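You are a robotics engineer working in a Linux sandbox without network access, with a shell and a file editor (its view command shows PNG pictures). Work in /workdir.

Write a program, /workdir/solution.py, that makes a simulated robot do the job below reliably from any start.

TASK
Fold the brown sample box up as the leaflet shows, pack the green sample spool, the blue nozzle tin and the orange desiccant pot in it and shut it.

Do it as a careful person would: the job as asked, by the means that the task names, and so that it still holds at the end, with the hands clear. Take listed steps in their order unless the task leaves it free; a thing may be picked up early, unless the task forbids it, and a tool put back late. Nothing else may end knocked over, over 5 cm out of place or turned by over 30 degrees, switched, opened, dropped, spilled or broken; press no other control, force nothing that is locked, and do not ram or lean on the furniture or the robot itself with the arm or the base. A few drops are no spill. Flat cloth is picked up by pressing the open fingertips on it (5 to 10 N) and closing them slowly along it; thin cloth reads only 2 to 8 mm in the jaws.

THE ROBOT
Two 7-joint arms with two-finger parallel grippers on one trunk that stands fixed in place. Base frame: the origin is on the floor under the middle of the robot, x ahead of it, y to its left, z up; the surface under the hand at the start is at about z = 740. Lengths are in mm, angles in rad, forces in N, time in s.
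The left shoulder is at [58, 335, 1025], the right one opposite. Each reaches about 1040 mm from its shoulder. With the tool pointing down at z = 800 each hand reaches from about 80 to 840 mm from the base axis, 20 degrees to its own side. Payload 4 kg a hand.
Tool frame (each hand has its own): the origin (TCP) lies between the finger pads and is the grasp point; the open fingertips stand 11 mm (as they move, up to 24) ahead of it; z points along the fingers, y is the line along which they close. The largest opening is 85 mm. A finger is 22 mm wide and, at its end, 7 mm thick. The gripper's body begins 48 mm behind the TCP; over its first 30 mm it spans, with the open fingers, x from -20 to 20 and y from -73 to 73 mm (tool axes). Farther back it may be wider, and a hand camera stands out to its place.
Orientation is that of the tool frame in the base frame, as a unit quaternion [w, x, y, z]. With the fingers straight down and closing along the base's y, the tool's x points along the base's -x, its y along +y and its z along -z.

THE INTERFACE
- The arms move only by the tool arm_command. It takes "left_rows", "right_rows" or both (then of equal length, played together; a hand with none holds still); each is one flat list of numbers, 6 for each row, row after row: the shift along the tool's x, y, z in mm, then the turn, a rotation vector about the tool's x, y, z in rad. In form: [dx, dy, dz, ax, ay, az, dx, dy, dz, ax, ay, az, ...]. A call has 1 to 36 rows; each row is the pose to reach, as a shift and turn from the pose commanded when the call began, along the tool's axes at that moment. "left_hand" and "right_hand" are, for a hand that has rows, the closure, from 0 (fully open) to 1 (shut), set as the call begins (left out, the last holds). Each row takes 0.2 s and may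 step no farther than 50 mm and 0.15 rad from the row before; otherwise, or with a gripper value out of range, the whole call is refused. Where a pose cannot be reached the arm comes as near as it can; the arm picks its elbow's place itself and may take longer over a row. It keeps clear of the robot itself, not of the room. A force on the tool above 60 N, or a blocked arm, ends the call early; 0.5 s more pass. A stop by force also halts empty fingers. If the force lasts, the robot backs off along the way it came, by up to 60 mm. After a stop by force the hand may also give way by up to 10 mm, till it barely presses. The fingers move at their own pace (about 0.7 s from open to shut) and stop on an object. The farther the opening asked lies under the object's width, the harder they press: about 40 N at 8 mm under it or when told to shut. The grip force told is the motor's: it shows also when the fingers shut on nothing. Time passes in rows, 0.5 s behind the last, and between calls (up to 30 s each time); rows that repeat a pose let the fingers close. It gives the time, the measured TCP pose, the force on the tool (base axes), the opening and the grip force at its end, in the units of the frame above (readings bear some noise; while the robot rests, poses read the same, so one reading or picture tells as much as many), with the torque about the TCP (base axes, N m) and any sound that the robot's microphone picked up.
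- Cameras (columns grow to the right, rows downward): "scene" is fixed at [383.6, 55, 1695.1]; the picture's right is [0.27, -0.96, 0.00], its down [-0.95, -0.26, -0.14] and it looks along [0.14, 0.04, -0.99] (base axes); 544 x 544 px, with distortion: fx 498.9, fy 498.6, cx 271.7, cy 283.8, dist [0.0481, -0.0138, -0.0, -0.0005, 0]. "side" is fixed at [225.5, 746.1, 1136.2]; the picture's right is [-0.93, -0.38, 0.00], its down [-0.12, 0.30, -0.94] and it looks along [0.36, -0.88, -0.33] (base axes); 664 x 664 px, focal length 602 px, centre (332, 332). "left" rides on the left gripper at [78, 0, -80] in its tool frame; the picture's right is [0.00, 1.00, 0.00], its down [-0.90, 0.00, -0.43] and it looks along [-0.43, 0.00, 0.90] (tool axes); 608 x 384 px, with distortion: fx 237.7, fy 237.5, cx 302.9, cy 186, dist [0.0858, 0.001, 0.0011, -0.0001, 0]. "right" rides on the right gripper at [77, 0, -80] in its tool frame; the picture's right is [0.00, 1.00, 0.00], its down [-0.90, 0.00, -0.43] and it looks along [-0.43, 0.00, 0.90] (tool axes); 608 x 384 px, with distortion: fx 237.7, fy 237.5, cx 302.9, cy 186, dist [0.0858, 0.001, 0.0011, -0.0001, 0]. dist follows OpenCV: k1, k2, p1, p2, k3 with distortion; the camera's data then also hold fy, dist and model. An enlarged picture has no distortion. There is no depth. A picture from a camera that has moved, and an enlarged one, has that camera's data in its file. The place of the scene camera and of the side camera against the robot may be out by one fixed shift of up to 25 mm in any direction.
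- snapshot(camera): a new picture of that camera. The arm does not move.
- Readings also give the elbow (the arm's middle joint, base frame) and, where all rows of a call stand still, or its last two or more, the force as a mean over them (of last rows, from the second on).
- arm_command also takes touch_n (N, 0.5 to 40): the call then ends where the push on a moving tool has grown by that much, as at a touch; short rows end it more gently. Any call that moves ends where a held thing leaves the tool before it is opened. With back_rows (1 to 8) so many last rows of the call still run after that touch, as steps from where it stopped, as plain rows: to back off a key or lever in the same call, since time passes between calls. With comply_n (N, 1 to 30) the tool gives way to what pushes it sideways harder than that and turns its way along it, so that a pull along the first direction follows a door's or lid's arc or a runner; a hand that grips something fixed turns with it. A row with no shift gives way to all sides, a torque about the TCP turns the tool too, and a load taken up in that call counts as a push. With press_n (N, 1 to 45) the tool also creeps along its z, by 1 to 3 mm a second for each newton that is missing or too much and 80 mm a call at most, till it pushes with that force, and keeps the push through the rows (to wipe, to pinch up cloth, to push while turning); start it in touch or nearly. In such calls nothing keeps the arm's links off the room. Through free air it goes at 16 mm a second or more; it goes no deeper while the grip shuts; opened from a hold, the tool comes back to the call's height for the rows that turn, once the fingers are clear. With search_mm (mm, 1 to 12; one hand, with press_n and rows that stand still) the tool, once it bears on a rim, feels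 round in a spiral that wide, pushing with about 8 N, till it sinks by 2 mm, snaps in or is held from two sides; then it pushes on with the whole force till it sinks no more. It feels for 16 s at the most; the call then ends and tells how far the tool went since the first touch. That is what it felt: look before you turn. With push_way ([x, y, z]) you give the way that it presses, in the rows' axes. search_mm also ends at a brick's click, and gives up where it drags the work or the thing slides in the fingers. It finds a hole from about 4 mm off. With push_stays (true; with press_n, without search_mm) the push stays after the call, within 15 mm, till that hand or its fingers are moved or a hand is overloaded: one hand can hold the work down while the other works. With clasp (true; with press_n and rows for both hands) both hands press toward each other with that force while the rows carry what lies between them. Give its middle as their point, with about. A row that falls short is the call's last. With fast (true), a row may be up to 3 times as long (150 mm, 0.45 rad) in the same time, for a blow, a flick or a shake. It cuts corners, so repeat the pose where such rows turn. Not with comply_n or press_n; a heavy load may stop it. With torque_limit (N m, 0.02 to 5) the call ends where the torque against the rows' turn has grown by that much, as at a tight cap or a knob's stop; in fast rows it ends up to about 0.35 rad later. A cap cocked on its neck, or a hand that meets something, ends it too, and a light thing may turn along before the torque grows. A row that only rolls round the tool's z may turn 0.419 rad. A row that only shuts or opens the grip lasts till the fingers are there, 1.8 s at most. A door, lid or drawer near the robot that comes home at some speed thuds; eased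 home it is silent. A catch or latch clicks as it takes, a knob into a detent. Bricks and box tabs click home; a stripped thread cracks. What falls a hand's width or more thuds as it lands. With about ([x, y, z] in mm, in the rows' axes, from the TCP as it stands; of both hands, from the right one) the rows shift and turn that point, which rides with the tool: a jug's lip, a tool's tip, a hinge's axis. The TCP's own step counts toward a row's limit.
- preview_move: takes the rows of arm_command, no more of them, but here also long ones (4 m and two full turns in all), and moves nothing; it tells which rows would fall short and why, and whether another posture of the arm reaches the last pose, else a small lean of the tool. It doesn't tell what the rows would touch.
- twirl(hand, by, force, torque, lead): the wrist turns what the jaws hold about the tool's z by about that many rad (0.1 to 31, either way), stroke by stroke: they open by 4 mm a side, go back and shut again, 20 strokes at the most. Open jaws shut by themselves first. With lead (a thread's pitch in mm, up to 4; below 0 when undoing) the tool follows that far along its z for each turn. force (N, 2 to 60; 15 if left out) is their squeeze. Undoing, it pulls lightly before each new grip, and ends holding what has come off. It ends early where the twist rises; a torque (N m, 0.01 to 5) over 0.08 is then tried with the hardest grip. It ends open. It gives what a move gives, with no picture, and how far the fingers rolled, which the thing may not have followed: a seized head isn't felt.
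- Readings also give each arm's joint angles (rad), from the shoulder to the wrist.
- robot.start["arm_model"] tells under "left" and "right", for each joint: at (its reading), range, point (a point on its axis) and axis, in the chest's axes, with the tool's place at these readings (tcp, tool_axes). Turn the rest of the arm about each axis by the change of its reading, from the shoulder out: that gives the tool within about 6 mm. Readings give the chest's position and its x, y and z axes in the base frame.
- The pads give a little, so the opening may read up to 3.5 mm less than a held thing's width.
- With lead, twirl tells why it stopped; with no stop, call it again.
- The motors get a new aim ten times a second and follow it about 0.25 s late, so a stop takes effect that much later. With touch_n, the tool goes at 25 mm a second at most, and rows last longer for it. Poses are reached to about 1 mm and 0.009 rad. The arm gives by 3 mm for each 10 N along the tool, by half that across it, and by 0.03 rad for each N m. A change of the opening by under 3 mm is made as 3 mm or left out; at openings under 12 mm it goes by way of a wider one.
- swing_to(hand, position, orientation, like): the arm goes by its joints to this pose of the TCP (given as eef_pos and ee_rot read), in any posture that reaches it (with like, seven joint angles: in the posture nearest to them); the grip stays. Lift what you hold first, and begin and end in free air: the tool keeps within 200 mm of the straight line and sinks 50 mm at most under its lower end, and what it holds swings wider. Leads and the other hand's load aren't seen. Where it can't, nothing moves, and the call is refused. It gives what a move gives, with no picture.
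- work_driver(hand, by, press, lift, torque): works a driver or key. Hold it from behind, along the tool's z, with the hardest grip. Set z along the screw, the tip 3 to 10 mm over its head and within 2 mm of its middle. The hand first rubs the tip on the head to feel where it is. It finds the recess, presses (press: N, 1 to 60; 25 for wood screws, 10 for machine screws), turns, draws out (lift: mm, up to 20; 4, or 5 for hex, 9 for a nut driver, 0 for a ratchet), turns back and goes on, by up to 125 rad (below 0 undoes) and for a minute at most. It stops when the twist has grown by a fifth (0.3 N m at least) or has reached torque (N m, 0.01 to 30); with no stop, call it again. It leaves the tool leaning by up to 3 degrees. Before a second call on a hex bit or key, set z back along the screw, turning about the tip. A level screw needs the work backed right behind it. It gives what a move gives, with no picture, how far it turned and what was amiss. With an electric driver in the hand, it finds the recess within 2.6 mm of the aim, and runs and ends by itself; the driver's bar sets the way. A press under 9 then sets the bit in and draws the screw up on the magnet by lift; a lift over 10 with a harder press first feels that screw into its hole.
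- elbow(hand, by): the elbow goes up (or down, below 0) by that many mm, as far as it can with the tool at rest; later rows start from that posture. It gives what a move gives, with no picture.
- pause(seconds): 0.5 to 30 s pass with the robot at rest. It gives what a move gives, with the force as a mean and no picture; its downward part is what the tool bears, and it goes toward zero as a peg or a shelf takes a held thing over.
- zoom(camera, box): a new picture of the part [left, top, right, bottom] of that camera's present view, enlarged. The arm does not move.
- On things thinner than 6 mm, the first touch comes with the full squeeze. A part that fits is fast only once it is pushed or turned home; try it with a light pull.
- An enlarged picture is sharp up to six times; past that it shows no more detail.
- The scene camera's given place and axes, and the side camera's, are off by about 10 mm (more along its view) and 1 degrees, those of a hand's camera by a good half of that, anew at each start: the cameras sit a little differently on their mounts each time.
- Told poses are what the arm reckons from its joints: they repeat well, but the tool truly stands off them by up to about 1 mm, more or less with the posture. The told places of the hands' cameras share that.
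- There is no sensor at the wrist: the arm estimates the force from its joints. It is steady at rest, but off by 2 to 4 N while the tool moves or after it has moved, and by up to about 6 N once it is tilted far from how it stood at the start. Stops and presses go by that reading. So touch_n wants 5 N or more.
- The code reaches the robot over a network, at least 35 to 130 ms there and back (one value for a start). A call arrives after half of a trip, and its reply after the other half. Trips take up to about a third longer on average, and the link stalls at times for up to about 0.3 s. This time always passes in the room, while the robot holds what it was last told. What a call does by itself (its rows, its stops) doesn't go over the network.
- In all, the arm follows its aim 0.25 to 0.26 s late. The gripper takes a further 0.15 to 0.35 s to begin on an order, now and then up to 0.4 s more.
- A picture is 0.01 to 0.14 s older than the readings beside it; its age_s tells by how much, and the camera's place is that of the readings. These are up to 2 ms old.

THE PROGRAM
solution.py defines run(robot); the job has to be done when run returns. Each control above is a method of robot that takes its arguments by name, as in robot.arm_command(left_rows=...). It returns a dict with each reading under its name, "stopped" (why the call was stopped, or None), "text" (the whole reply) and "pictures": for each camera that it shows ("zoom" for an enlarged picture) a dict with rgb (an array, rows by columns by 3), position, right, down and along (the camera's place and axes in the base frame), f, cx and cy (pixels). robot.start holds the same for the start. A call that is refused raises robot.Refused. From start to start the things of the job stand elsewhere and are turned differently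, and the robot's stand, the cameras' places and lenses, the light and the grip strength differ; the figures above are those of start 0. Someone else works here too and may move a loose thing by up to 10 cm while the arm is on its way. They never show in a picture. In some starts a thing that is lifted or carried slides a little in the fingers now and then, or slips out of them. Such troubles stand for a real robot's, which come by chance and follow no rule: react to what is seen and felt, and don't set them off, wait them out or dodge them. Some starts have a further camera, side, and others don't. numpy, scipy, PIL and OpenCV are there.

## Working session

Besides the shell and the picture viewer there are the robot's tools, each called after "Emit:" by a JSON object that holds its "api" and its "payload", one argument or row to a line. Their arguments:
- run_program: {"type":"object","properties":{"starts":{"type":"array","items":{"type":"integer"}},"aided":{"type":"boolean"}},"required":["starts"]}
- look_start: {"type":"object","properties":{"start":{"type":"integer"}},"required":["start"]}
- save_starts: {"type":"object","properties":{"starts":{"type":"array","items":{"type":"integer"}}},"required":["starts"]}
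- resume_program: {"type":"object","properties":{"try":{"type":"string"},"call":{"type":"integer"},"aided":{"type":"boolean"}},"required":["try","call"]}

Start 0 reads:
clock: 0.0
left_eef_pos: [546.8, 305.7, 988.5]
left_ee_rot: [0.0, -0.001, 1.0, 0.0]
left_contact_force: [0.0, 0.0, 0.0]
left_torque: [0.0, 0.0, 0.0]
left_gripper_width: 85.3
left_gripper_force: 0.2
left_joint angles: [-0.389, 0.578, -0.742, 1.414, 0.393, 1.3, 2.766]
left_elbow: [266.1, 423.0, 1380.0]
right_eef_pos: [519.8, -157.4, 1026.8]
right_ee_rot: [0.001, -0.001, 1.0, 0.002]
right_contact_force: [0.0, 0.0, 0.0]
right_torque: [0.0, 0.0, 0.0]
right_gripper_width: 85.3
right_gripper_force: 0.1
right_joint angles: [-0.056, 0.546, -0.71, 1.318, 0.349, 1.4, 2.505]
right_elbow: [274.0, -348.9, 1387.1]
chest position: [-0.1, 0.0, 1024.9]
chest axes: [[1.0, 0.0004, 0.0], [-0.0004, 1.0, 0.0], [0.0, 0.0, 1.0]]
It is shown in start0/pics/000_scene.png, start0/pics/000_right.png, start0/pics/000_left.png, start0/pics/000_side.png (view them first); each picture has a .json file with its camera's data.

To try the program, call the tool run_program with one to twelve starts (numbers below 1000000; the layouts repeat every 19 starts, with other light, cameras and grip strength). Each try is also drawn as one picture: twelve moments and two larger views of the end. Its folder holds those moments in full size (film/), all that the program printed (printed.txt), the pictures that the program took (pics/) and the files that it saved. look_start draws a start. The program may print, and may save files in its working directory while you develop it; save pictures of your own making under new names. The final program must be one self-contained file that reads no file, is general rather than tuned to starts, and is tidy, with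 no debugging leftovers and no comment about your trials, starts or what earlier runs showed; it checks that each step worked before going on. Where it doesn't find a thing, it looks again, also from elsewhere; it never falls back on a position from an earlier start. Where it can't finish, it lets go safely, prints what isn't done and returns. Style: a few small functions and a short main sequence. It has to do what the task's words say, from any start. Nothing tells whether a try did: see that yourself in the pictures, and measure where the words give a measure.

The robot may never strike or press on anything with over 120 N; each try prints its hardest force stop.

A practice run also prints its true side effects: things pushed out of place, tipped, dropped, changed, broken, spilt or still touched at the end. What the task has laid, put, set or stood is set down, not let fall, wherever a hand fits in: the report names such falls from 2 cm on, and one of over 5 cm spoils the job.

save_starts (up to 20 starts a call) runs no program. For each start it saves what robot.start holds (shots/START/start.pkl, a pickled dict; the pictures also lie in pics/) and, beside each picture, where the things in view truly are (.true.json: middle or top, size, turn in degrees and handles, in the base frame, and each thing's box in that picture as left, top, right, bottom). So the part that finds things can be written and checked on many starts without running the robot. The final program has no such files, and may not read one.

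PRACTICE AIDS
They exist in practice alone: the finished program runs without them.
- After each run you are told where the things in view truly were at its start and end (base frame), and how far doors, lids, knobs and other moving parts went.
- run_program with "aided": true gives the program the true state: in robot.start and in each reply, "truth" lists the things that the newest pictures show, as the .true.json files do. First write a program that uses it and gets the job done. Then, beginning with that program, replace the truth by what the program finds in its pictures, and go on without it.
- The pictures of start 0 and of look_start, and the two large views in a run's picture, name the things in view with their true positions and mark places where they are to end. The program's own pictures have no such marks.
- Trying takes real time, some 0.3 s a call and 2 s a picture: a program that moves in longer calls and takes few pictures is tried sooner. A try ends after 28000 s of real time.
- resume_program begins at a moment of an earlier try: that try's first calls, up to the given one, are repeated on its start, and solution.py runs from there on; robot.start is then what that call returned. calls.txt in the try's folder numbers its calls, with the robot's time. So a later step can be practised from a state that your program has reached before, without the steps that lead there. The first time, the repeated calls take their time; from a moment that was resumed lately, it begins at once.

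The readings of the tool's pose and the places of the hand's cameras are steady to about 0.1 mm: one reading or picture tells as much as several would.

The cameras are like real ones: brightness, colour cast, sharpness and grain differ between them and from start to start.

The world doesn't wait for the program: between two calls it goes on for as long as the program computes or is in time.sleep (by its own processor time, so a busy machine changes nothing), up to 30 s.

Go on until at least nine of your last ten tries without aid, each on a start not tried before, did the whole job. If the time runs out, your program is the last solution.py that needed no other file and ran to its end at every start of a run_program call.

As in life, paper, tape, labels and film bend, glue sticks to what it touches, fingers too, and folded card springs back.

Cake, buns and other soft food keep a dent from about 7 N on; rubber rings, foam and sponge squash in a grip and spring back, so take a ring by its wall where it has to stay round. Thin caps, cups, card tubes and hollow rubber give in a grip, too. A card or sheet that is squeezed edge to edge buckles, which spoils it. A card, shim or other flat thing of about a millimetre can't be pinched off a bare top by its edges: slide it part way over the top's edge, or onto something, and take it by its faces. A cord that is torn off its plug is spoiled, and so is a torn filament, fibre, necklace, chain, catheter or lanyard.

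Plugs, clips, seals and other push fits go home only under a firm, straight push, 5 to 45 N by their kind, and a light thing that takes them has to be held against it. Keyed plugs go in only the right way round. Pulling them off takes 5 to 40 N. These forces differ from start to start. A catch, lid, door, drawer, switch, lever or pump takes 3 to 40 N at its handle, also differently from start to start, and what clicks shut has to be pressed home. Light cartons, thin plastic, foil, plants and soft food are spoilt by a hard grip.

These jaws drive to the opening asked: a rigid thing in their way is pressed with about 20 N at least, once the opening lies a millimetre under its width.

```bash
cd /workdir; ls -laR . | head -50; cat start0/pics/*.json; nproc; free -g; python3 -c "import cv2, scipy, numpy; print(cv2.__version__, scipy.__version__, numpy.__version__)"
```

```text
.:
total 16
drwxr-xr-x  4 agent agent 4096 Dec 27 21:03 .
drwxr-xr-x 22 root  root  4096 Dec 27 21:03 ..
drwxr-xr-x  2 agent agent 4096 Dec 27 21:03 pics
drwxr-xr-x  3 agent agent 4096 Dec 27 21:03 start0

./pics:
total 8
drwxr-xr-x 2 agent agent 4096 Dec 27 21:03 .
drwxr-xr-x 4 agent agent 4096 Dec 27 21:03 ..

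./start0:
total 12
drwxr-xr-x 3 agent agent 4096 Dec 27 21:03 .
drwxr-xr-x 4 agent agent 4096 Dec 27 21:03 ..
drwxr-xr-x 2 agent agent 4096 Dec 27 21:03 pics

./start0/pics:
total 1748
drwxr-xr-x 2 agent agent   4096 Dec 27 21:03 .
drwxr-xr-x 3 agent agent   4096 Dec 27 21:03 ..
-rw-r--r-- 1 agent agent    265 Jan  1  1970 000_left.json
-rw-r--r-- 1 agent agent 338638 Jan  1  1970 000_left.png
-rw-r--r-- 1 agent agent    272 Jan  1  1970 000_right.json
-rw-r--r-- 1 agent agent 336792 Jan  1  1970 000_right.png
-rw-r--r-- 1 agent agent    271 Jan  1  1970 000_scene.json
-rw-r--r-- 1 agent agent 476639 Jan  1  1970 000_scene.png
-rw-r--r-- 1 agent agent    197 Jan  1  1970 000_side.json
-rw-r--r-- 1 agent agent 603609 Jan  1  1970 000_side.png
{"position": [469.3, 306.8, 1068.3], "right": [-0.0007, 1.0, 0.0014], "down": [0.903, 0.0, 0.4297], "along": [0.4297, 0.0015, -0.903], "f": 237.7, "cx": 302.9, "cy": 186.0, "fy": 237.5, "dist": [0.0858, 0.001, 0.0011, -0.0001, 0], "model": "radial", "age_s": 0.051}{"position": [443.4, -159.2, 1106.7], "right": [-0.0021, 1.0, 0.0046], "down": [0.9026, -0.0002, 0.4305], "along": [0.4305, 0.0051, -0.9026], "f": 237.7, "cx": 302.9, "cy": 186.0, "fy": 237.5, "dist": [0.0858, 0.001, 0.0011, -0.0001, 0], "model": "radial", "age_s": 0.046}{"position": [383.6, 55.0, 1695.1], "right": [0.2667, -0.9638, 0.0], "down": [-0.9536, -0.2639, -0.145], "along": [0.1398, 0.0387, -0.9894], "f": 498.9, "cx": 271.7, "cy": 283.8, "fy": 498.6, "dist": [0.0481, -0.0138, -0.0, -0.0005, 0], "model": "radial", "age_s": 0.022}{"position": [225.5, 746.1, 1136.2], "right": [-0.9265, -0.3762, 0.0], "down": [-0.1236, 0.3044, -0.9445], "along": [0.3553, -0.8751, -0.3285], "f": 601.7, "cx": 332.0, "cy": 332.0, "age_s": 0.022}2
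               total        used        free      shared  buff/cache   available
Mem:               3           0           3           0           0           3
Swap:              0           0           0
4.12.0 1.16.1 2.3.5
```

View /workdir/start0/pics/000_scene.png

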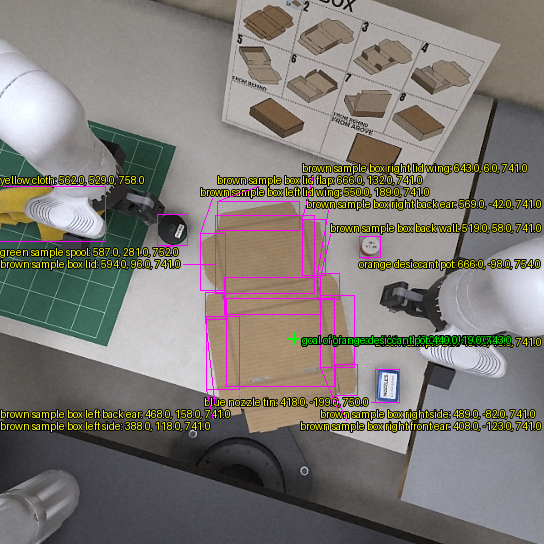

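View /workdir/start0/pics/000_right.png

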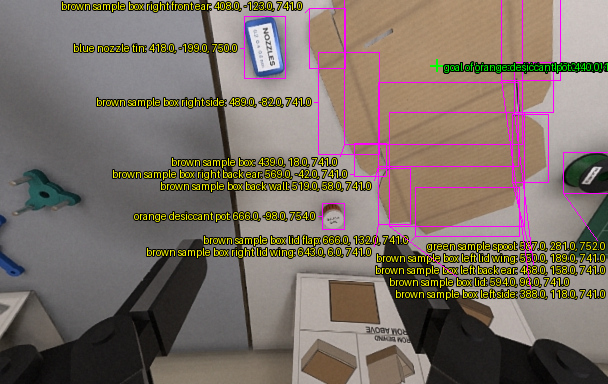

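View /workdir/start0/pics/000_left.png

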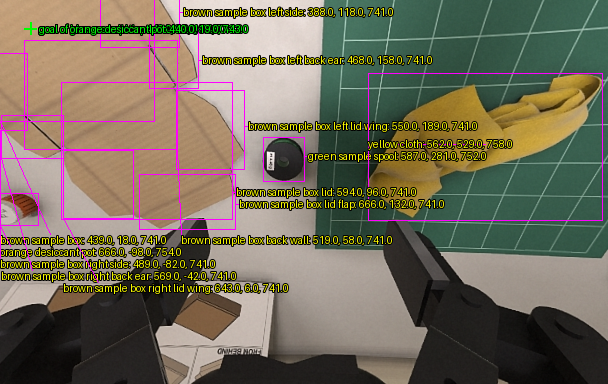

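View /workdir/start0/pics/000_side.png

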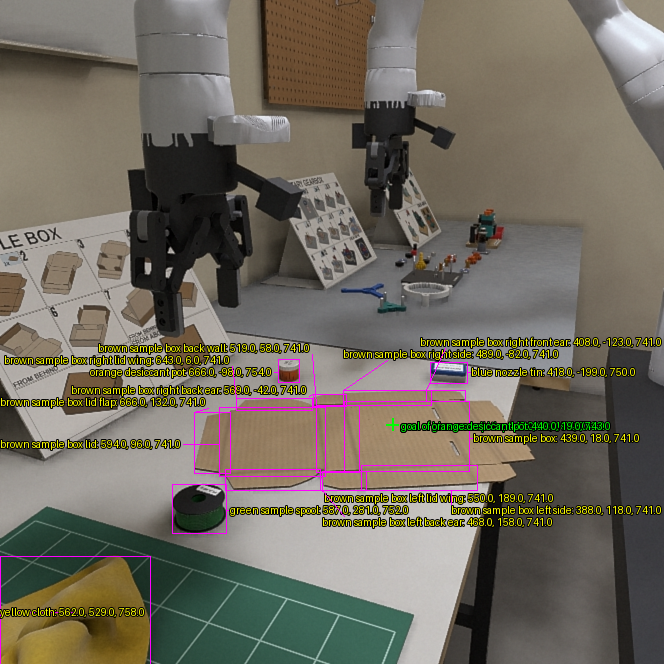

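Emit:
{"api": "save_starts", "payload": {
  "starts": [0,1,2,3,4,5,6,7,8,9,10,11,12,13,14,15,16,17,18]
}}

```text
shots/0: start.pkl, pics/000_scene.true.json, pics/000_right.true.json, pics/000_left.true.json, pics/000_side.true.json
shots/1: start.pkl, pics/000_scene.true.json, pics/000_right.true.json, pics/000_left.true.json, pics/000_side.true.json
shots/2: start.pkl, pics/000_scene.true.json, pics/000_right.true.json, pics/000_left.true.json, pics/000_side.true.json
shots/3: start.pkl, pics/000_scene.true.json, pics/000_right.true.json, pics/000_left.true.json, pics/000_side.true.json
shots/4: start.pkl, pics/000_scene.true.json, pics/000_right.true.json, pics/000_left.true.json, pics/000_side.true.json
shots/5: start.pkl, pics/000_scene.true.json, pics/000_right.true.json, pics/000_left.true.json, pics/000_side.true.json
shots/6: start.pkl, pics/000_scene.true.json, pics/000_right.true.json, pics/000_left.true.json, pics/000_side.true.json
shots/7: start.pkl, pics/000_scene.true.json, pics/000_right.true.json, pics/000_left.true.json, pics/000_side.true.json
shots/8: start.pkl, pics/000_scene.true.json, pics/000_right.true.json, pics/000_left.true.json, pics/000_side.true.json
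shots/9: start.pkl, pics/000_scene.true.json, pics/000_right.true.json, pics/000_left.true.json, pics/000_side.true.json
shots/10: start.pkl, pics/000_scene.true.json, pics/000_right.true.json, pics/000_left.true.json, pics/000_side.true.json
shots/11: start.pkl, pics/000_scene.true.json, pics/000_right.true.json, pics/000_left.true.json, pics/000_side.true.json
shots/12: start.pkl, pics/000_scene.true.json, pics/000_right.true.json, pics/000_left.true.json, pics/000_side.true.json
shots/13: start.pkl, pics/000_scene.true.json, pics/000_right.true.json, pics/000_left.true.json, pics/000_side.true.json
shots/14: start.pkl, pics/000_scene.true.json, pics/000_right.true.json, pics/000_left.true.json, pics/000_side.true.json
shots/15: start.pkl, pics/000_scene.true.json, pics/000_right.true.json, pics/000_left.true.json, pics/000_side.true.json
shots/16: start.pkl, pics/000_scene.true.json, pics/000_right.true.json, pics/000_left.true.json, pics/000_side.true.json
shots/17: start.pkl, pics/000_scene.true.json, pics/000_right.true.json, pics/000_left.true.json, pics/000_side.true.json
shots/18: start.pkl, pics/000_scene.true.json, pics/000_right.true.json, pics/000_left.true.json, pics/000_side.true.json
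```

```bash
cd /workdir; cat > solution.py <<'E'
def run(robot):
    print(robot.start["text"])
    print([k for k in robot.start])
    print(robot.start["arm_model"])
    print(robot.start.get("truth"))
    robot.zoom(camera="scene", box=[215,0,365,150])
    robot.zoom(camera="scene", box=[350,20,500,170])
    robot.zoom(camera="scene", box=[170,180,420,440])
    robot.zoom(camera="side", box=[0,200,260,460])
    robot.zoom(camera="side", box=[180,300,560,560])
E
```

```text
(no output)
```

Emit:
{"api": "run_program", "payload": {
  "starts": [0],
  "aided": true
}}

```text
start 0: the program ran to its end; ended at 0 s after 5 calls; force stops 0; side effects: none; picture: runs/002_start0/film.png
truly, at the start (base frame, mm): brown sample box middle [439.0, 18.0, 741.0], turned -63.0 degrees; green sample spool middle [587.0, 281.0, 752.0], turned -4.0 degrees; brown sample box inside top [440.0, 19.0, 743.0], turned -63.0 degrees; blue nozzle tin middle [418.0, -199.0, 750.0], turned 10.0 degrees; orange desiccant pot middle [666.0, -98.0, 754.0], turned 102.0 degrees; brown sample box left lid wing middle [550.0, 189.0, 741.0], turned to 0.0 degrees (shut 90.0, open 0.0); brown sample box right side middle [489.0, -82.0, 741.0], turned to 0.0 degrees (shut 90.0, open 0.0); brown sample box left back ear middle [468.0, 158.0, 741.0], turned to 0.0 degrees (shut 90.0, open 0.0); brown sample box right front ear middle [408.0, -123.0, 741.0], turned to -0.0 degrees (shut 90.0, open 0.0); brown sample box right back ear middle [569.0, -42.0, 741.0], turned to 0.0 degrees (shut 90.0, open 0.0); yellow cloth middle [562.0, 529.0, 758.0], its own corners [[491.0, 600.0, 743.0], [561.0, 522.0, 743.0], [687.0, 484.0, 743.0], [494.0, 516.0, 743.0]], 25% lying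 open; brown sample box lid flap middle [666.0, 132.0, 741.0], turned to 0.0 degrees (shut 90.0, open 0.0); brown sample box lid middle [594.0, 96.0, 741.0], turned to -0.0 degrees (shut 90.0, open 0.0); brown sample box left side middle [388.0, 118.0, 741.0], turned to 0.0 degrees (shut 90.0, open 0.0); brown sample box back wall middle [519.0, 58.0, 741.0], turned to -0.0 degrees (shut 90.0, open 0.0); brown sample box right lid wing middle [643.0, 6.0, 741.0], turned to 0.0 degrees (shut 90.0, open 0.0)
truly, at the end (base frame, mm): brown sample box middle [439.0, 18.0, 741.0], turned -63.0 degrees; green sample spool middle [587.0, 281.0, 752.0], turned -4.0 degrees; brown sample box inside top [440.0, 19.0, 743.0], turned -63.0 degrees; blue nozzle tin middle [418.0, -199.0, 750.0], turned 10.0 degrees; orange desiccant pot middle [666.0, -98.0, 754.0], turned 102.0 degrees; brown sample box left lid wing middle [550.0, 189.0, 741.0], turned to 0.0 degrees (shut 90.0, open 0.0); brown sample box right side middle [489.0, -82.0, 741.0], turned to 0.0 degrees (shut 90.0, open 0.0); brown sample box left back ear middle [468.0, 158.0, 741.0], turned to 0.0 degrees (shut 90.0, open 0.0); brown sample box right front ear middle [408.0, -123.0, 741.0], turned to -0.0 degrees (shut 90.0, open 0.0); brown sample box right back ear middle [569.0, -42.0, 741.0], turned to 0.0 degrees (shut 90.0, open 0.0); yellow cloth middle [562.0, 529.0, 758.0], its own corners [[491.0, 600.0, 743.0], [561.0, 522.0, 743.0], [687.0, 484.0, 743.0], [494.0, 516.0, 743.0]], 25% lying open; brown sample box lid flap middle [666.0, 132.0, 741.0], turned to 0.0 degrees (shut 90.0, open 0.0); brown sample box lid middle [594.0, 96.0, 741.0], turned to -0.0 degrees (shut 90.0, open 0.0); brown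 sample box left side middle [388.0, 118.0, 741.0], turned to 0.0 degrees (shut 90.0, open 0.0); brown sample box back wall middle [519.0, 58.0, 741.0], turned to -0.0 degrees (shut 90.0, open 0.0); brown sample box right lid wing middle [643.0, 6.0, 741.0], turned to 0.0 degrees (shut 90.0, open 0.0)
truly, parts that move: brown sample box left lid wing turns from 90 (shut) to 0 (open) degrees: 0 at the start, 0 to 0 on the way, 0 at the end; brown sample box right side turns from 90 (shut) to 0 (open) degrees: 0 at the start, 0 to 0 on the way, 0 at the end; brown sample box left back ear turns from 90 (shut) to 0 (open) degrees: 0 at the start, 0 to 0 on the way, 0 at the end; brown sample box right front ear turns from 90 (shut) to 0 (open) degrees: -0 at the start, -0 to -0 on the way, -0 at the end; brown sample box right back ear turns from 90 (shut) to 0 (open) degrees: 0 at the start, 0 to 0 on the way, 0 at the end; brown sample box lid flap turns from 90 (shut) to 0 (open) degrees: 0 at the start, 0 to 0 on the way, 0 at the end; brown sample box lid turns from 90 (shut) to 0 (open) degrees: -0 at the start, -0 to -0 on the way, -0 at the end; brown sample box left side turns from 90 (shut) to 0 (open) degrees: 0 at the start, 0 to 0 on the way, 0 at the end
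0, 35.0, 28.0], 'yaw': 102.0, 'tilt': 0, 'foot_top_z': [740.0, 768.0]}, {'name': 'brown sample box left lid wing', 'centre': [550.0, 189.0, 741.0], 'handles': [[554.0, 202.0, 741.0]], 'moves': 'turns', 'axis': [0.89, 0.45, 0.0], 'pivot': [555.0, 174.0, 741.0], 'now': 0.0, 'shut_open': [90.0, 0.0]}, {'name': 'brown sample box right side', 'centre': [489.0, -82.0, 741.0], 'moves': 'turns', 'axis': [-0.89, -0.45, 0.0], 'pivot': [480.0, -64.0, 741.0], 'now': 0.0, 'shut_open': [90.0, 0.0]}, {'name': 'brown sample box left back ear', 'centre': [468.0, 158.0, 741.0], 'handles': [[487.0, 158.0, 741.0]], 'moves': 'turns', 'axis': [0.45, -0.89, 0.0], 'pivot': [446.0, 148.0, 741.0], 'now': 0.0, 'shut_open': [90.0, 0.0]}, {'name': 'brown sample box right front ear', 'centre': [408.0, -123.0, 741.0], 'handles': [[388.0, -128.0, 741.0]], 'moves': 'turns', 'axis': [-0.45, 0.89, 0.0], 'pivot': [431.0, -112.0, 741.0], 'now': -0.0, 'shut_open': [90.0, 0.0]}, {'name': 'brown sample box right back ear', 'centre': [569.0, -42.0, 741.0], 'handles': [[582.0, -30.0, 741.0]], 'moves': 'turns', 'axis': [0.45, -0.89, 0.0], 'pivot': [548.0, -53.0, 741.0], 'now': 0.0, 'shut_open': [90.0, 0.0]}, {'name': 'yellow cloth', 'centre': [562.0, 529.0, 758.0], 'corners': [[488.0, 625.0, 746.0], [604.0, 401.0, 772.0], [687.0, 484.0, 743.0], [546.0, 649.0, 746.0]], 'top_z': 789.0, 'own_corners': [[491.0, 600.0, 743.0], [561.0, 522.0, 743.0], [687.0, 484.0, 743.0], [494.0, 516.0, 743.0]], 'lies_open': 0.25}, {'name': 'brown sample box lid flap', 'centre': [666.0, 132.0, 741.0], 'handles': [[673.0, 136.0, 741.0]], 'moves': 'turns', 'axis': [0.45, -0.89, 0.0], 'pivot': [651.0, 125.0, 741.0], 'now': 0.0, 'shut_open': [90.0, 0.0]}, {'name': 'brown sample box lid', 'centre': [594.0, 96.0, 741.0], 'moves': 'turns', 'axis':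 [0.45, -0.89, 0.0], 'pivot': [537.0, 67.0, 741.0], 'now': -0.0, 'shut_open': [90.0, 0.0]}, {'name': 'brown sample box left side', 'centre': [388.0, 118.0, 741.0], 'moves': 'turns', 'axis': [0.89, 0.45, 0.0], 'pivot': [397.0, 99.0, 741.0], 'now': 0.0, 'shut_open': [90.0, 0.0]}, {'name': 'brown sample box back wall', 'centre': [519.0, 58.0, 741.0], 'moves': 'turns', 'axis': [0.45, -0.89, 0.0], 'pivot': [500.0, 49.0, 741.0], 'now': -0.0, 'shut_open': [90.0, 0.0]}, {'name': 'brown sample box right lid wing', 'centre': [643.0, 6.0, 741.0], 'handles': [[655.0, 2.0, 741.0]], 'moves': 'turns', 'axis': [-0.89, -0.45, 0.0], 'pivot': [633.0, 19.0, 741.0], 'now': 0.0, 'shut_open': [90.0, 0.0]}]
```

```bash
cd /workdir; ls -R runs | head -40; head -c 3500 runs/002_start0/printed.txt; echo; cat shots/0/pics/000_scene.true.json
```

```text
runs:
002_start0

runs/002_start0:
calls.txt
film
film.png
pics
printed.txt
solution.py

runs/002_start0/film:
00_0s.png
01_0s.png
02_0s.png
03_0s.png
04_0s.png
05_0s.png
06_0s.png
07_0s.png
08_0s.png
09_0s.png
10_0s.png
11_0s.png

runs/002_start0/pics:
000_left.json
000_left.png
000_right.json
000_right.png
000_scene.json
000_scene.png
000_side.json
000_side.png
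001_zoom.json
001_zoom.png
002_zoom.json
002_zoom.png
003_zoom.json
003_zoom.png
clock: 0.0
left_eef_pos: [546.8, 305.7, 988.5]
left_ee_rot: [0.0, -0.001, 1.0, 0.0]
left_contact_force: [0.0, 0.0, 0.0]
left_torque: [0.0, 0.0, 0.0]
left_gripper_width: 85.3
left_gripper_force: 0.2
left_joint angles: [-0.389, 0.578, -0.742, 1.414, 0.393, 1.3, 2.766]
left_elbow: [266.1, 423.0, 1380.0]
right_eef_pos: [519.8, -157.4, 1026.8]
right_ee_rot: [0.001, -0.001, 1.0, 0.002]
right_contact_force: [0.0, 0.0, 0.0]
right_torque: [0.0, 0.0, 0.0]
right_gripper_width: 85.3
right_gripper_force: 0.1
right_joint angles: [-0.056, 0.546, -0.71, 1.318, 0.349, 1.4, 2.505]
right_elbow: [274.0, -348.9, 1387.1]
chest position: [-0.1, 0.0, 1024.9]
chest axes: [[1.0, 0.0004, 0.0], [-0.0004, 1.0, 0.0], [0.0, 0.0, 1.0]]
['stopped', 'text', 'clock', 'left_eef_pos', 'left_ee_rot', 'left_contact_force', 'left_torque', 'left_gripper_width', 'left_gripper_force', 'left_joint angles', 'left_elbow', 'right_eef_pos', 'right_ee_rot', 'right_contact_force', 'right_torque', 'right_gripper_width', 'right_gripper_force', 'right_joint angles', 'right_elbow', 'chest position', 'chest axes', 'truth', 'pictures', 'arm_model']
{'left': {'at': [-0.38938, 0.57788, -0.74089, 1.41354, 0.3927, 1.30044, 2.76617], 'range': [[-3.05433, 3.05433], [-2.19911, 2.19911], [-3.05433, 3.05433], [0.03491, 2.53073], [-3.05433, 3.05433], [-2.04204, 2.04204], [-3.05433, 3.05433]], 'point': [[60.0, 330.0, -128.4], [58.0, 335.0, 0.0], [161.9, 384.5, 176.2], [266.6, 422.4, 354.8], [452.0, 343.2, 301.5], [547.0, 305.7, 273.2], [547.0, 305.5, 105.8]], 'axis': [[0.0, 0.0, -1.0], [-0.3796, 0.9251, 0.0], [0.5054, 0.2074, 0.8376], [0.2429, 0.8972, -0.3688], [0.8969, -0.3526, -0.267], [0.3659, 0.9307, 0.0001], [0.0002, 0.0, -1.0]], 'slides': [False, False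, False, False, False, False, False], 'tcp': [547.0, 305.5, -36.3], 'tool_axes': [[-1.0, -0.0008, -0.0002], [-0.0008, 1.0, 0.0], [0.0002, 0.0, -1.0]]}, 'right': {'at': [-0.05585, 0.54594, -0.7107, 1.31755, 0.34889, 1.4001, 2.50455], 'range': [[-3.05433, 3.05433], [-2.19911, 2.19911], [-3.05433, 3.05433], [0.03491, 2.53073], [-3.05433, 3.05433], [-2.04204, 2.04204], [-3.05433, 3.05433]], 'point': [[60.0, -330.0, -128.4], [59.7, -335.4, 0.0], [168.4, -347.8, 179.8], [274.2, -348.9, 361.8], [435.8, -221.2, 329.2], [519.5, -158.8, 311.5], [519.6, -158.1, 144.0]], 'axis': [[0.0, 0.0, 1.0], [0.0558, 0.9984, 0.0], [-0.5183, 0.029, -0.8547], [-0.5145, 0.7878, 0.3387], [-0.7912, -0.5884, 0.1668], [-0.5965, 0.8026, 0.0018], [-0.0014, -0.0032, 1.0]], 'slides': [False, False, False, False, False, False, False], 'tcp': [519.8, -157.6, 2.0], 'tool_axes': [[-1.0, -0.0021, -0.0014], [-0.0021, 1.0, 0.0032], [0.0014, 0.0032, -1.0]]}}
[{'name': 'brown sample box', 'centre': [439.0, 18.0, 741.0], 'size': [183.0, 138.0, 3.0], 'yaw': -63.0, 'tilt': 0, 'foot_top_z': [740.0, 743.0]}, {'name': 'green sample spool', 'centre': [587.0, 281.0, 752.0], 'size': [56.0, 55.0, 24.0], 'yaw': -4.0, 'tilt': 0, 'foot_top_z': [740.0, 764.0]}, {'name': 'brown sample box inside', 'top': [440.0, 19.0, 743.0], 'size': [156.0, 101.0], 'yaw': -63.0}, {'name': 'blue nozzle tin', 'centre': [418.0, -199.0, 750.0], 'size': [59.0, 39.0, 20.0], 'yaw': 10.0, 'tilt': 0, 'foot_top_z': [740.0, 760.0]}, {'name': 'orange desiccant pot', 'centre': [666.0, -98.0, 754.0], 'size': [35.0, 35.0, 28.0], 'yaw': 102.0, 'tilt': 0, 'foot_top_z': [740.0, 768.0]}, {'name': 'brown sample box left lid wing', 'centre': [550.0, 189.0, 741.0], 'handles': [[554.0, 202.0, 741.0]], 'moves': 'turns', 'axis': [0.89, 0.45, 0.0],
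{"time_s": 0.0, "things": [{"name": "brown sample box", "centre": [439.0, 18.0, 741.0], "size": [183.0, 138.0, 3.0], "yaw": -63.0, "tilt": 0, "foot_top_z": [740.0, 743.0], "box": [226, 298, 334, 386]}, {"name": "green sample spool", "centre": [587.0, 281.0, 752.0], "size": [56.0, 55.0, 24.0], "yaw": -4.0, "tilt": 0, "foot_top_z": [740.0, 764.0], "box": [157, 214, 187, 245]}, {"name": "brown sample box inside", "top": [440.0, 19.0, 743.0], "size": [156.0, 101.0], "yaw": -63.0}, {"name": "blue nozzle tin", "centre": [418.0, -199.0, 750.0], "size": [59.0, 39.0, 20.0], "yaw": 10.0, "tilt": 0, "foot_top_z": [740.0, 760.0], "box": [375, 369, 399, 402]}, {"name": "orange desiccant pot", "centre": [666.0, -98.0, 754.0], "size": [35.0, 35.0, 28.0], "yaw": 102.0, "tilt": 0, "foot_top_z": [740.0, 768.0], "box": [359, 236, 380, 257]}, {"name": "brown sample box left lid wing", "centre": [550.0, 189.0, 741.0], "handles": [[554.0, 202.0, 741.0]], "moves": "turns", "axis": [0.89, 0.45, 0.0], "pivot": [555.0, 174.0, 741.0], "now": 0.0, "shut_open": [90.0, 0.0], "box": [200, 233, 225, 290]}, {"name": "brown sample box right side", "centre": [489.0, -82.0, 741.0], "moves": "turns", "axis": [-0.89, -0.45, 0.0], "pivot": [480.0, -64.0, 741.0], "now": 0.0, "shut_open": [90.0, 0.0], "box": [320, 295, 354, 367]}, {"name": "brown sample box left back ear", "centre": [468.0, 158.0, 741.0], "handles": [[487.0, 158.0, 741.0]], "moves": "turns", "axis": [0.45, -0.89, 0.0], "pivot": [446.0, 148.0, 741.0], "now": 0.0, "shut_open": [90.0, 0.0], "box": [205, 292, 225, 319]}, {"name": "brown sample box right front ear", "centre": [408.0, -123.0, 741.0], "handles": [[388.0, -128.0, 741.0]], "moves": "turns", "axis": [-0.45, 0.89, 0.0], "pivot": [431.0, -112.0, 741.0], "now": -0.0, "shut_open": [90.0, 0.0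], "box": [335, 364, 357, 395]}, {"name": "brown sample box right back ear", "centre": [569.0, -42.0, 741.0], "handles": [[582.0, -30.0, 741.0]], "moves": "turns", "axis": [0.45, -0.89, 0.0], "pivot": [548.0, -53.0, 741.0], "now": 0.0, "shut_open": [90.0, 0.0], "box": [317, 273, 339, 299]}, {"name": "yellow cloth", "centre": [562.0, 529.0, 758.0], "corners": [[488.0, 625.0, 746.0], [604.0, 401.0, 772.0], [687.0, 484.0, 743.0], [546.0, 649.0, 746.0]], "top_z": 789.0, "own_corners": [[491.0, 600.0, 743.0], [561.0, 522.0, 743.0], [687.0, 484.0, 743.0], [494.0, 516.0, 743.0]], "lies_open": 0.25, "box": [-13, 186, 105, 241]}, {"name": "brown sample box lid flap", "centre": [666.0, 132.0, 741.0], "handles": [[673.0, 136.0, 741.0]], "moves": "turns", "axis": [0.45, -0.89, 0.0], "pivot": [651.0, 125.0, 741.0], "now": 0.0, "shut_open": [90.0, 0.0], "box": [217, 201, 299, 230]}, {"name": "brown sample box lid", "centre": [594.0, 96.0, 741.0], "moves": "turns", "axis": [0.45, -0.89, 0.0], "pivot": [537.0, 67.0, 741.0], "now": -0.0, "shut_open": [90.0, 0.0], "box": [215, 215, 314, 293]}, {"name": "brown sample box left side", "centre": [388.0, 118.0, 741.0], "moves": "turns", "axis": [0.89, 0.45, 0.0], "pivot": [397.0, 99.0, 741.0], "now": 0.0, "shut_open": [90.0, 0.0], "box": [206, 316, 239, 389]}, {"name": "brown sample box back wall", "centre": [519.0, 58.0, 741.0], "moves": "turns", "axis": [0.45, -0.89, 0.0], "pivot": [500.0, 49.0, 741.0], "now": -0.0, "shut_open": [90.0, 0.0], "box": [224, 277, 320, 314]}, {"name": "brown sample box right lid wing", "centre": [643.0, 6.0, 741.0], "handles": [[655.0, 2.0, 741.0]], "moves": "turns", "axis": [-0.89, -0.45, 0.0], "pivot": [633.0, 19.0, 741.0], "now": 0.0, "shut_open": [90.0, 0.0], "box": [302, 219, 325, 275]}]}
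```

View /workdir/runs/002_start0/pics/001_zoom.png

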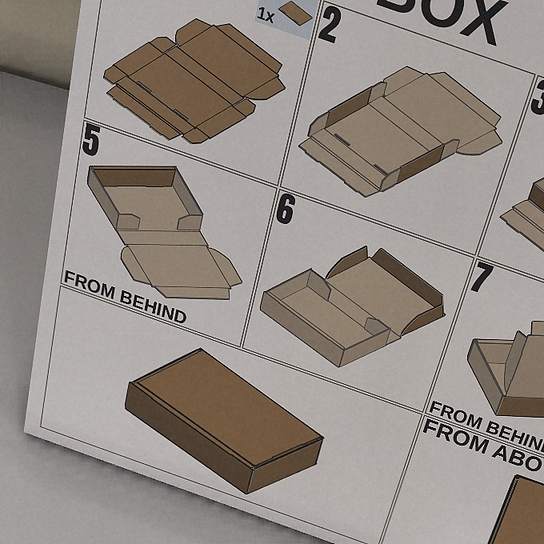

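View /workdir/runs/002_start0/pics/002_zoom.png

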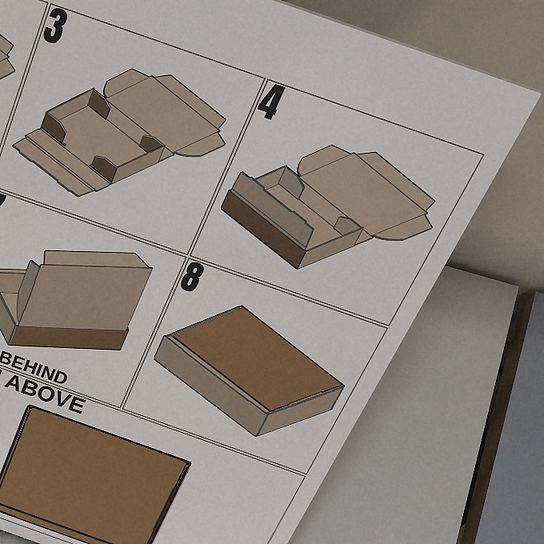

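View /workdir/runs/002_start0/pics/003_zoom.png

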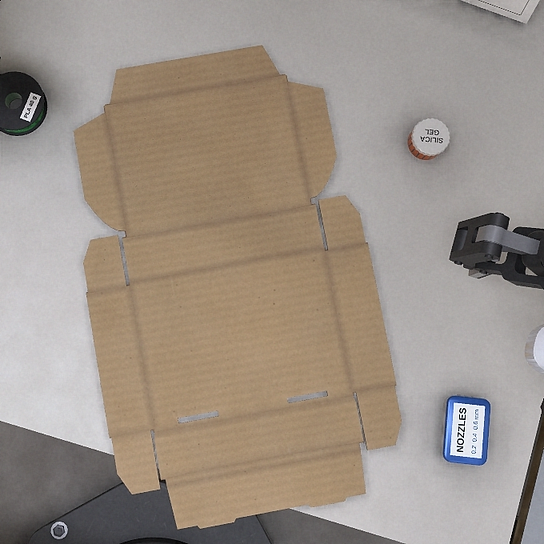

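```bash
cd /workdir; cat > /tmp/m.py <<'E'
import cv2, numpy as np, json
ims=[cv2.imread(f'shots/{i}/pics/000_scene.png') for i in range(19)]
print([im.shape for im in ims])
ims=[cv2.resize(im,(400,400),interpolation=cv2.INTER_AREA) for im in ims]+[np.zeros((400,400,3),np.uint8)]
cv2.imwrite('/tmp/a.png',np.vstack([np.hstack(ims[i*4:i*4+4]) for i in range(3)]))
cv2.imwrite('/tmp/b.png',np.vstack([np.hstack(ims[i*4:i*4+4]) for i in range(3,5)]))
for i in range(19):
    T={}
    for c in ['scene','left','right','side']:
        for t in json.load(open(f'shots/{i}/pics/000_{c}.true.json'))['things']: T[t['name']]=t
    print(i,[(n,t['centre'],t.get('size'),t.get('yaw')) for n,t in T.items() if 'centre' in t and 'moves' not in t], T['brown sample box inside']['size'])
E
python3 /tmp/m.py
```

```text
[(544, 544, 3), (544, 544, 3), (544, 544, 3), (544, 544, 3), (544, 544, 3), (544, 544, 3), (544, 544, 3), (544, 544, 3), (544, 544, 3), (544, 544, 3), (544, 544, 3), (544, 544, 3), (544, 544, 3), (544, 544, 3), (544, 544, 3), (544, 544, 3), (544, 544, 3), (544, 544, 3), (544, 544, 3)]
0 [('brown sample box', [439.0, 18.0, 741.0], [183.0, 138.0, 3.0], -63.0), ('green sample spool', [587.0, 281.0, 752.0], [56.0, 55.0, 24.0], -4.0), ('blue nozzle tin', [418.0, -199.0, 750.0], [59.0, 39.0, 20.0], 10.0), ('orange desiccant pot', [666.0, -98.0, 754.0], [35.0, 35.0, 28.0], 102.0), ('yellow cloth', [562.0, 529.0, 758.0], None, None)] [156.0, 101.0]
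1 [('brown sample box', [498.0, 44.0, 741.0], [183.0, 138.0, 3.0], -94.0), ('green sample spool', [534.0, 223.0, 752.0], [56.0, 55.0, 24.0], 136.0), ('blue nozzle tin', [514.0, -198.0, 750.0], [59.0, 39.0, 20.0], -149.0), ('orange desiccant pot', [360.0, -187.0, 754.0], [35.0, 35.0, 28.0], -66.0)] [156.0, 101.0]
2 [('brown sample box', [543.0, 23.0, 741.0], [183.0, 138.0, 3.0], -74.0), ('green sample spool', [767.0, 289.0, 752.0], [56.0, 55.0, 24.0], 30.0), ('blue nozzle tin', [521.0, -162.0, 750.0], [59.0, 39.0, 20.0], -169.0), ('orange desiccant pot', [755.0, -107.0, 754.0], [35.0, 35.0, 28.0], -13.0)] [156.0, 101.0]
3 [('brown sample box', [520.0, 39.0, 741.0], [183.0, 138.0, 3.0], -109.0), ('green sample spool', [582.0, 217.0, 752.0], [56.0, 55.0, 24.0], 147.0), ('blue nozzle tin', [568.0, -202.0, 750.0], [59.0, 39.0, 20.0], -158.0), ('orange desiccant pot', [705.0, -194.0, 754.0], [35.0, 35.0, 28.0], 147.0)] [156.0, 101.0]
4 [('brown sample box', [580.0, -11.0, 741.0], [183.0, 138.0, 3.0], -98.0), ('green sample spool', [624.0, 188.0, 752.0], [56.0, 55.0, 24.0], 19.0), ('blue nozzle tin', [556.0, -253.0, 750.0], [59.0, 39.0, 20.0], -55.0), ('orange desiccant pot', [781.0, -208.0, 754.0], [35.0, 35.0, 28.0], -114.0)] [156.0, 101.0]
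5 [('brown sample box', [512.0, -54.0, 741.0], [183.0, 138.0, 3.0], -69.0), ('green sample spool', [559.0, 197.0, 752.0], [56.0, 55.0, 24.0], 22.0), ('blue nozzle tin', [422.0, -259.0, 750.0], [59.0, 39.0, 20.0], -37.0), ('orange desiccant pot', [642.0, -250.0, 754.0], [35.0, 35.0, 28.0], -116.0)] [156.0, 101.0]
6 [('brown sample box', [473.0, 43.0, 741.0], [183.0, 138.0, 3.0], -88.0), ('green sample spool', [431.0, 245.0, 752.0], [56.0, 55.0, 24.0], 18.0), ('blue nozzle tin', [487.0, -153.0, 750.0], [59.0, 39.0, 20.0], 33.0), ('orange desiccant pot', [373.0, -145.0, 754.0], [35.0, 35.0, 28.0], 95.0)] [156.0, 101.0]
7 [('brown sample box', [601.0, -5.0, 741.0], [183.0, 138.0, 3.0], -81.0), ('green sample spool', [617.0, 187.0, 752.0], [56.0, 55.0, 24.0], 175.0), ('blue nozzle tin', [484.0, -224.0, 750.0], [59.0, 39.0, 20.0], 10.0), ('orange desiccant pot', [632.0, -207.0, 754.0], [35.0, 35.0, 28.0], 23.0)] [156.0, 101.0]
8 [('brown sample box', [595.0, 10.0, 742.0], [183.0, 138.0, 3.0], 0.0), ('green sample spool', [362.0, 5.0, 752.0], [56.0, 55.0, 24.0], 90.0), ('blue nozzle tin', [411.0, -289.0, 750.0], [59.0, 39.0, 20.0], -151.0), ('orange desiccant pot', [367.0, -93.0, 754.0], [35.0, 35.0, 28.0], 97.0)] [156.0, 101.0]
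9 [('brown sample box', [507.0, 125.0, 741.0], [183.0, 138.0, 3.0], -20.0), ('green sample spool', [349.0, 320.0, 752.0], [56.0, 55.0, 24.0], -43.0), ('blue nozzle tin', [317.0, -98.0, 750.0], [59.0, 39.0, 20.0], -50.0), ('orange desiccant pot', [389.0, -45.0, 754.0], [35.0, 35.0, 28.0], -169.0)] [156.0, 101.0]
10 [('brown sample box', [417.0, 4.0, 741.0], [183.0, 138.0, 3.0], -88.0), ('green sample spool', [490.0, 235.0, 752.0], [56.0, 55.0, 24.0], 70.0), ('blue nozzle tin', [339.0, -200.0, 750.0], [59.0, 39.0, 20.0], 106.0), ('orange desiccant pot', [449.0, -205.0, 754.0], [35.0, 35.0, 28.0], -25.0)] [156.0, 101.0]
11 [('brown sample box', [530.0, -15.0, 741.0], [183.0, 138.0, 3.0], -107.0), ('green sample spool', [443.0, 281.0, 752.0], [56.0, 55.0, 24.0], -112.0), ('blue nozzle tin', [447.0, -209.0, 750.0], [59.0, 39.0, 20.0], 177.0), ('orange desiccant pot', [569.0, -227.0, 754.0], [35.0, 35.0, 28.0], 66.0)] [156.0, 101.0]
12 [('brown sample box', [520.0, 80.0, 741.0], [183.0, 138.0, 3.0], -94.0), ('green sample spool', [473.0, 338.0, 752.0], [56.0, 55.0, 24.0], -23.0), ('blue nozzle tin', [523.0, -150.0, 750.0], [59.0, 39.0, 20.0], -20.0), ('orange desiccant pot', [645.0, -144.0, 754.0], [35.0, 35.0, 28.0], -12.0)] [156.0, 101.0]
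13 [('brown sample box', [610.0, 81.0, 741.0], [183.0, 138.0, 3.0], 90.0), ('green sample spool', [614.0, 296.0, 752.0], [56.0, 55.0, 24.0], -156.0), ('blue nozzle tin', [452.0, -97.0, 750.0], [59.0, 39.0, 20.0], -45.0), ('orange desiccant pot', [634.0, -103.0, 754.0], [35.0, 35.0, 28.0], 87.0)] [156.0, 101.0]
14 [('brown sample box', [509.0, 13.0, 741.0], [183.0, 138.0, 3.0], -95.0), ('green sample spool', [618.0, 219.0, 752.0], [56.0, 55.0, 24.0], 55.0), ('blue nozzle tin', [605.0, -210.0, 750.0], [59.0, 39.0, 20.0], 27.0), ('orange desiccant pot', [648.0, -140.0, 754.0], [35.0, 35.0, 28.0], 178.0)] [156.0, 101.0]
15 [('brown sample box', [565.0, 90.0, 741.0], [183.0, 138.0, 3.0], -135.0), ('green sample spool', [474.0, 269.0, 752.0], [56.0, 55.0, 24.0], 9.0), ('blue nozzle tin', [711.0, -202.0, 750.0], [59.0, 39.0, 20.0], 46.0), ('orange desiccant pot', [520.0, -159.0, 754.0], [35.0, 35.0, 28.0], 2.0)] [156.0, 101.0]
16 [('brown sample box', [452.0, -24.0, 741.0], [183.0, 138.0, 3.0], 71.0), ('green sample spool', [558.0, 200.0, 752.0], [56.0, 55.0, 24.0], -115.0), ('blue nozzle tin', [317.0, -205.0, 750.0], [59.0, 39.0, 20.0], -99.0), ('orange desiccant pot', [594.0, -218.0, 754.0], [35.0, 35.0, 28.0], -19.0)] [156.0, 101.0]
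17 [('brown sample box', [584.0, 142.0, 741.0], [183.0, 138.0, 3.0], -89.0), ('green sample spool', [589.0, 333.0, 752.0], [56.0, 55.0, 24.0], 142.0), ('blue nozzle tin', [570.0, -69.0, 750.0], [59.0, 39.0, 20.0], 164.0), ('orange desiccant pot', [666.0, -74.0, 754.0], [35.0, 35.0, 28.0], -5.0)] [156.0, 101.0]
18 [('brown sample box', [546.0, 101.0, 741.0], [183.0, 138.0, 3.0], -88.0), ('green sample spool', [656.0, 259.0, 752.0], [56.0, 55.0, 24.0], -142.0), ('blue nozzle tin', [453.0, -133.0, 750.0], [59.0, 39.0, 20.0], -108.0), ('orange desiccant pot', [558.0, -108.0, 754.0], [35.0, 35.0, 28.0], 159.0)] [156.0, 101.0]
```

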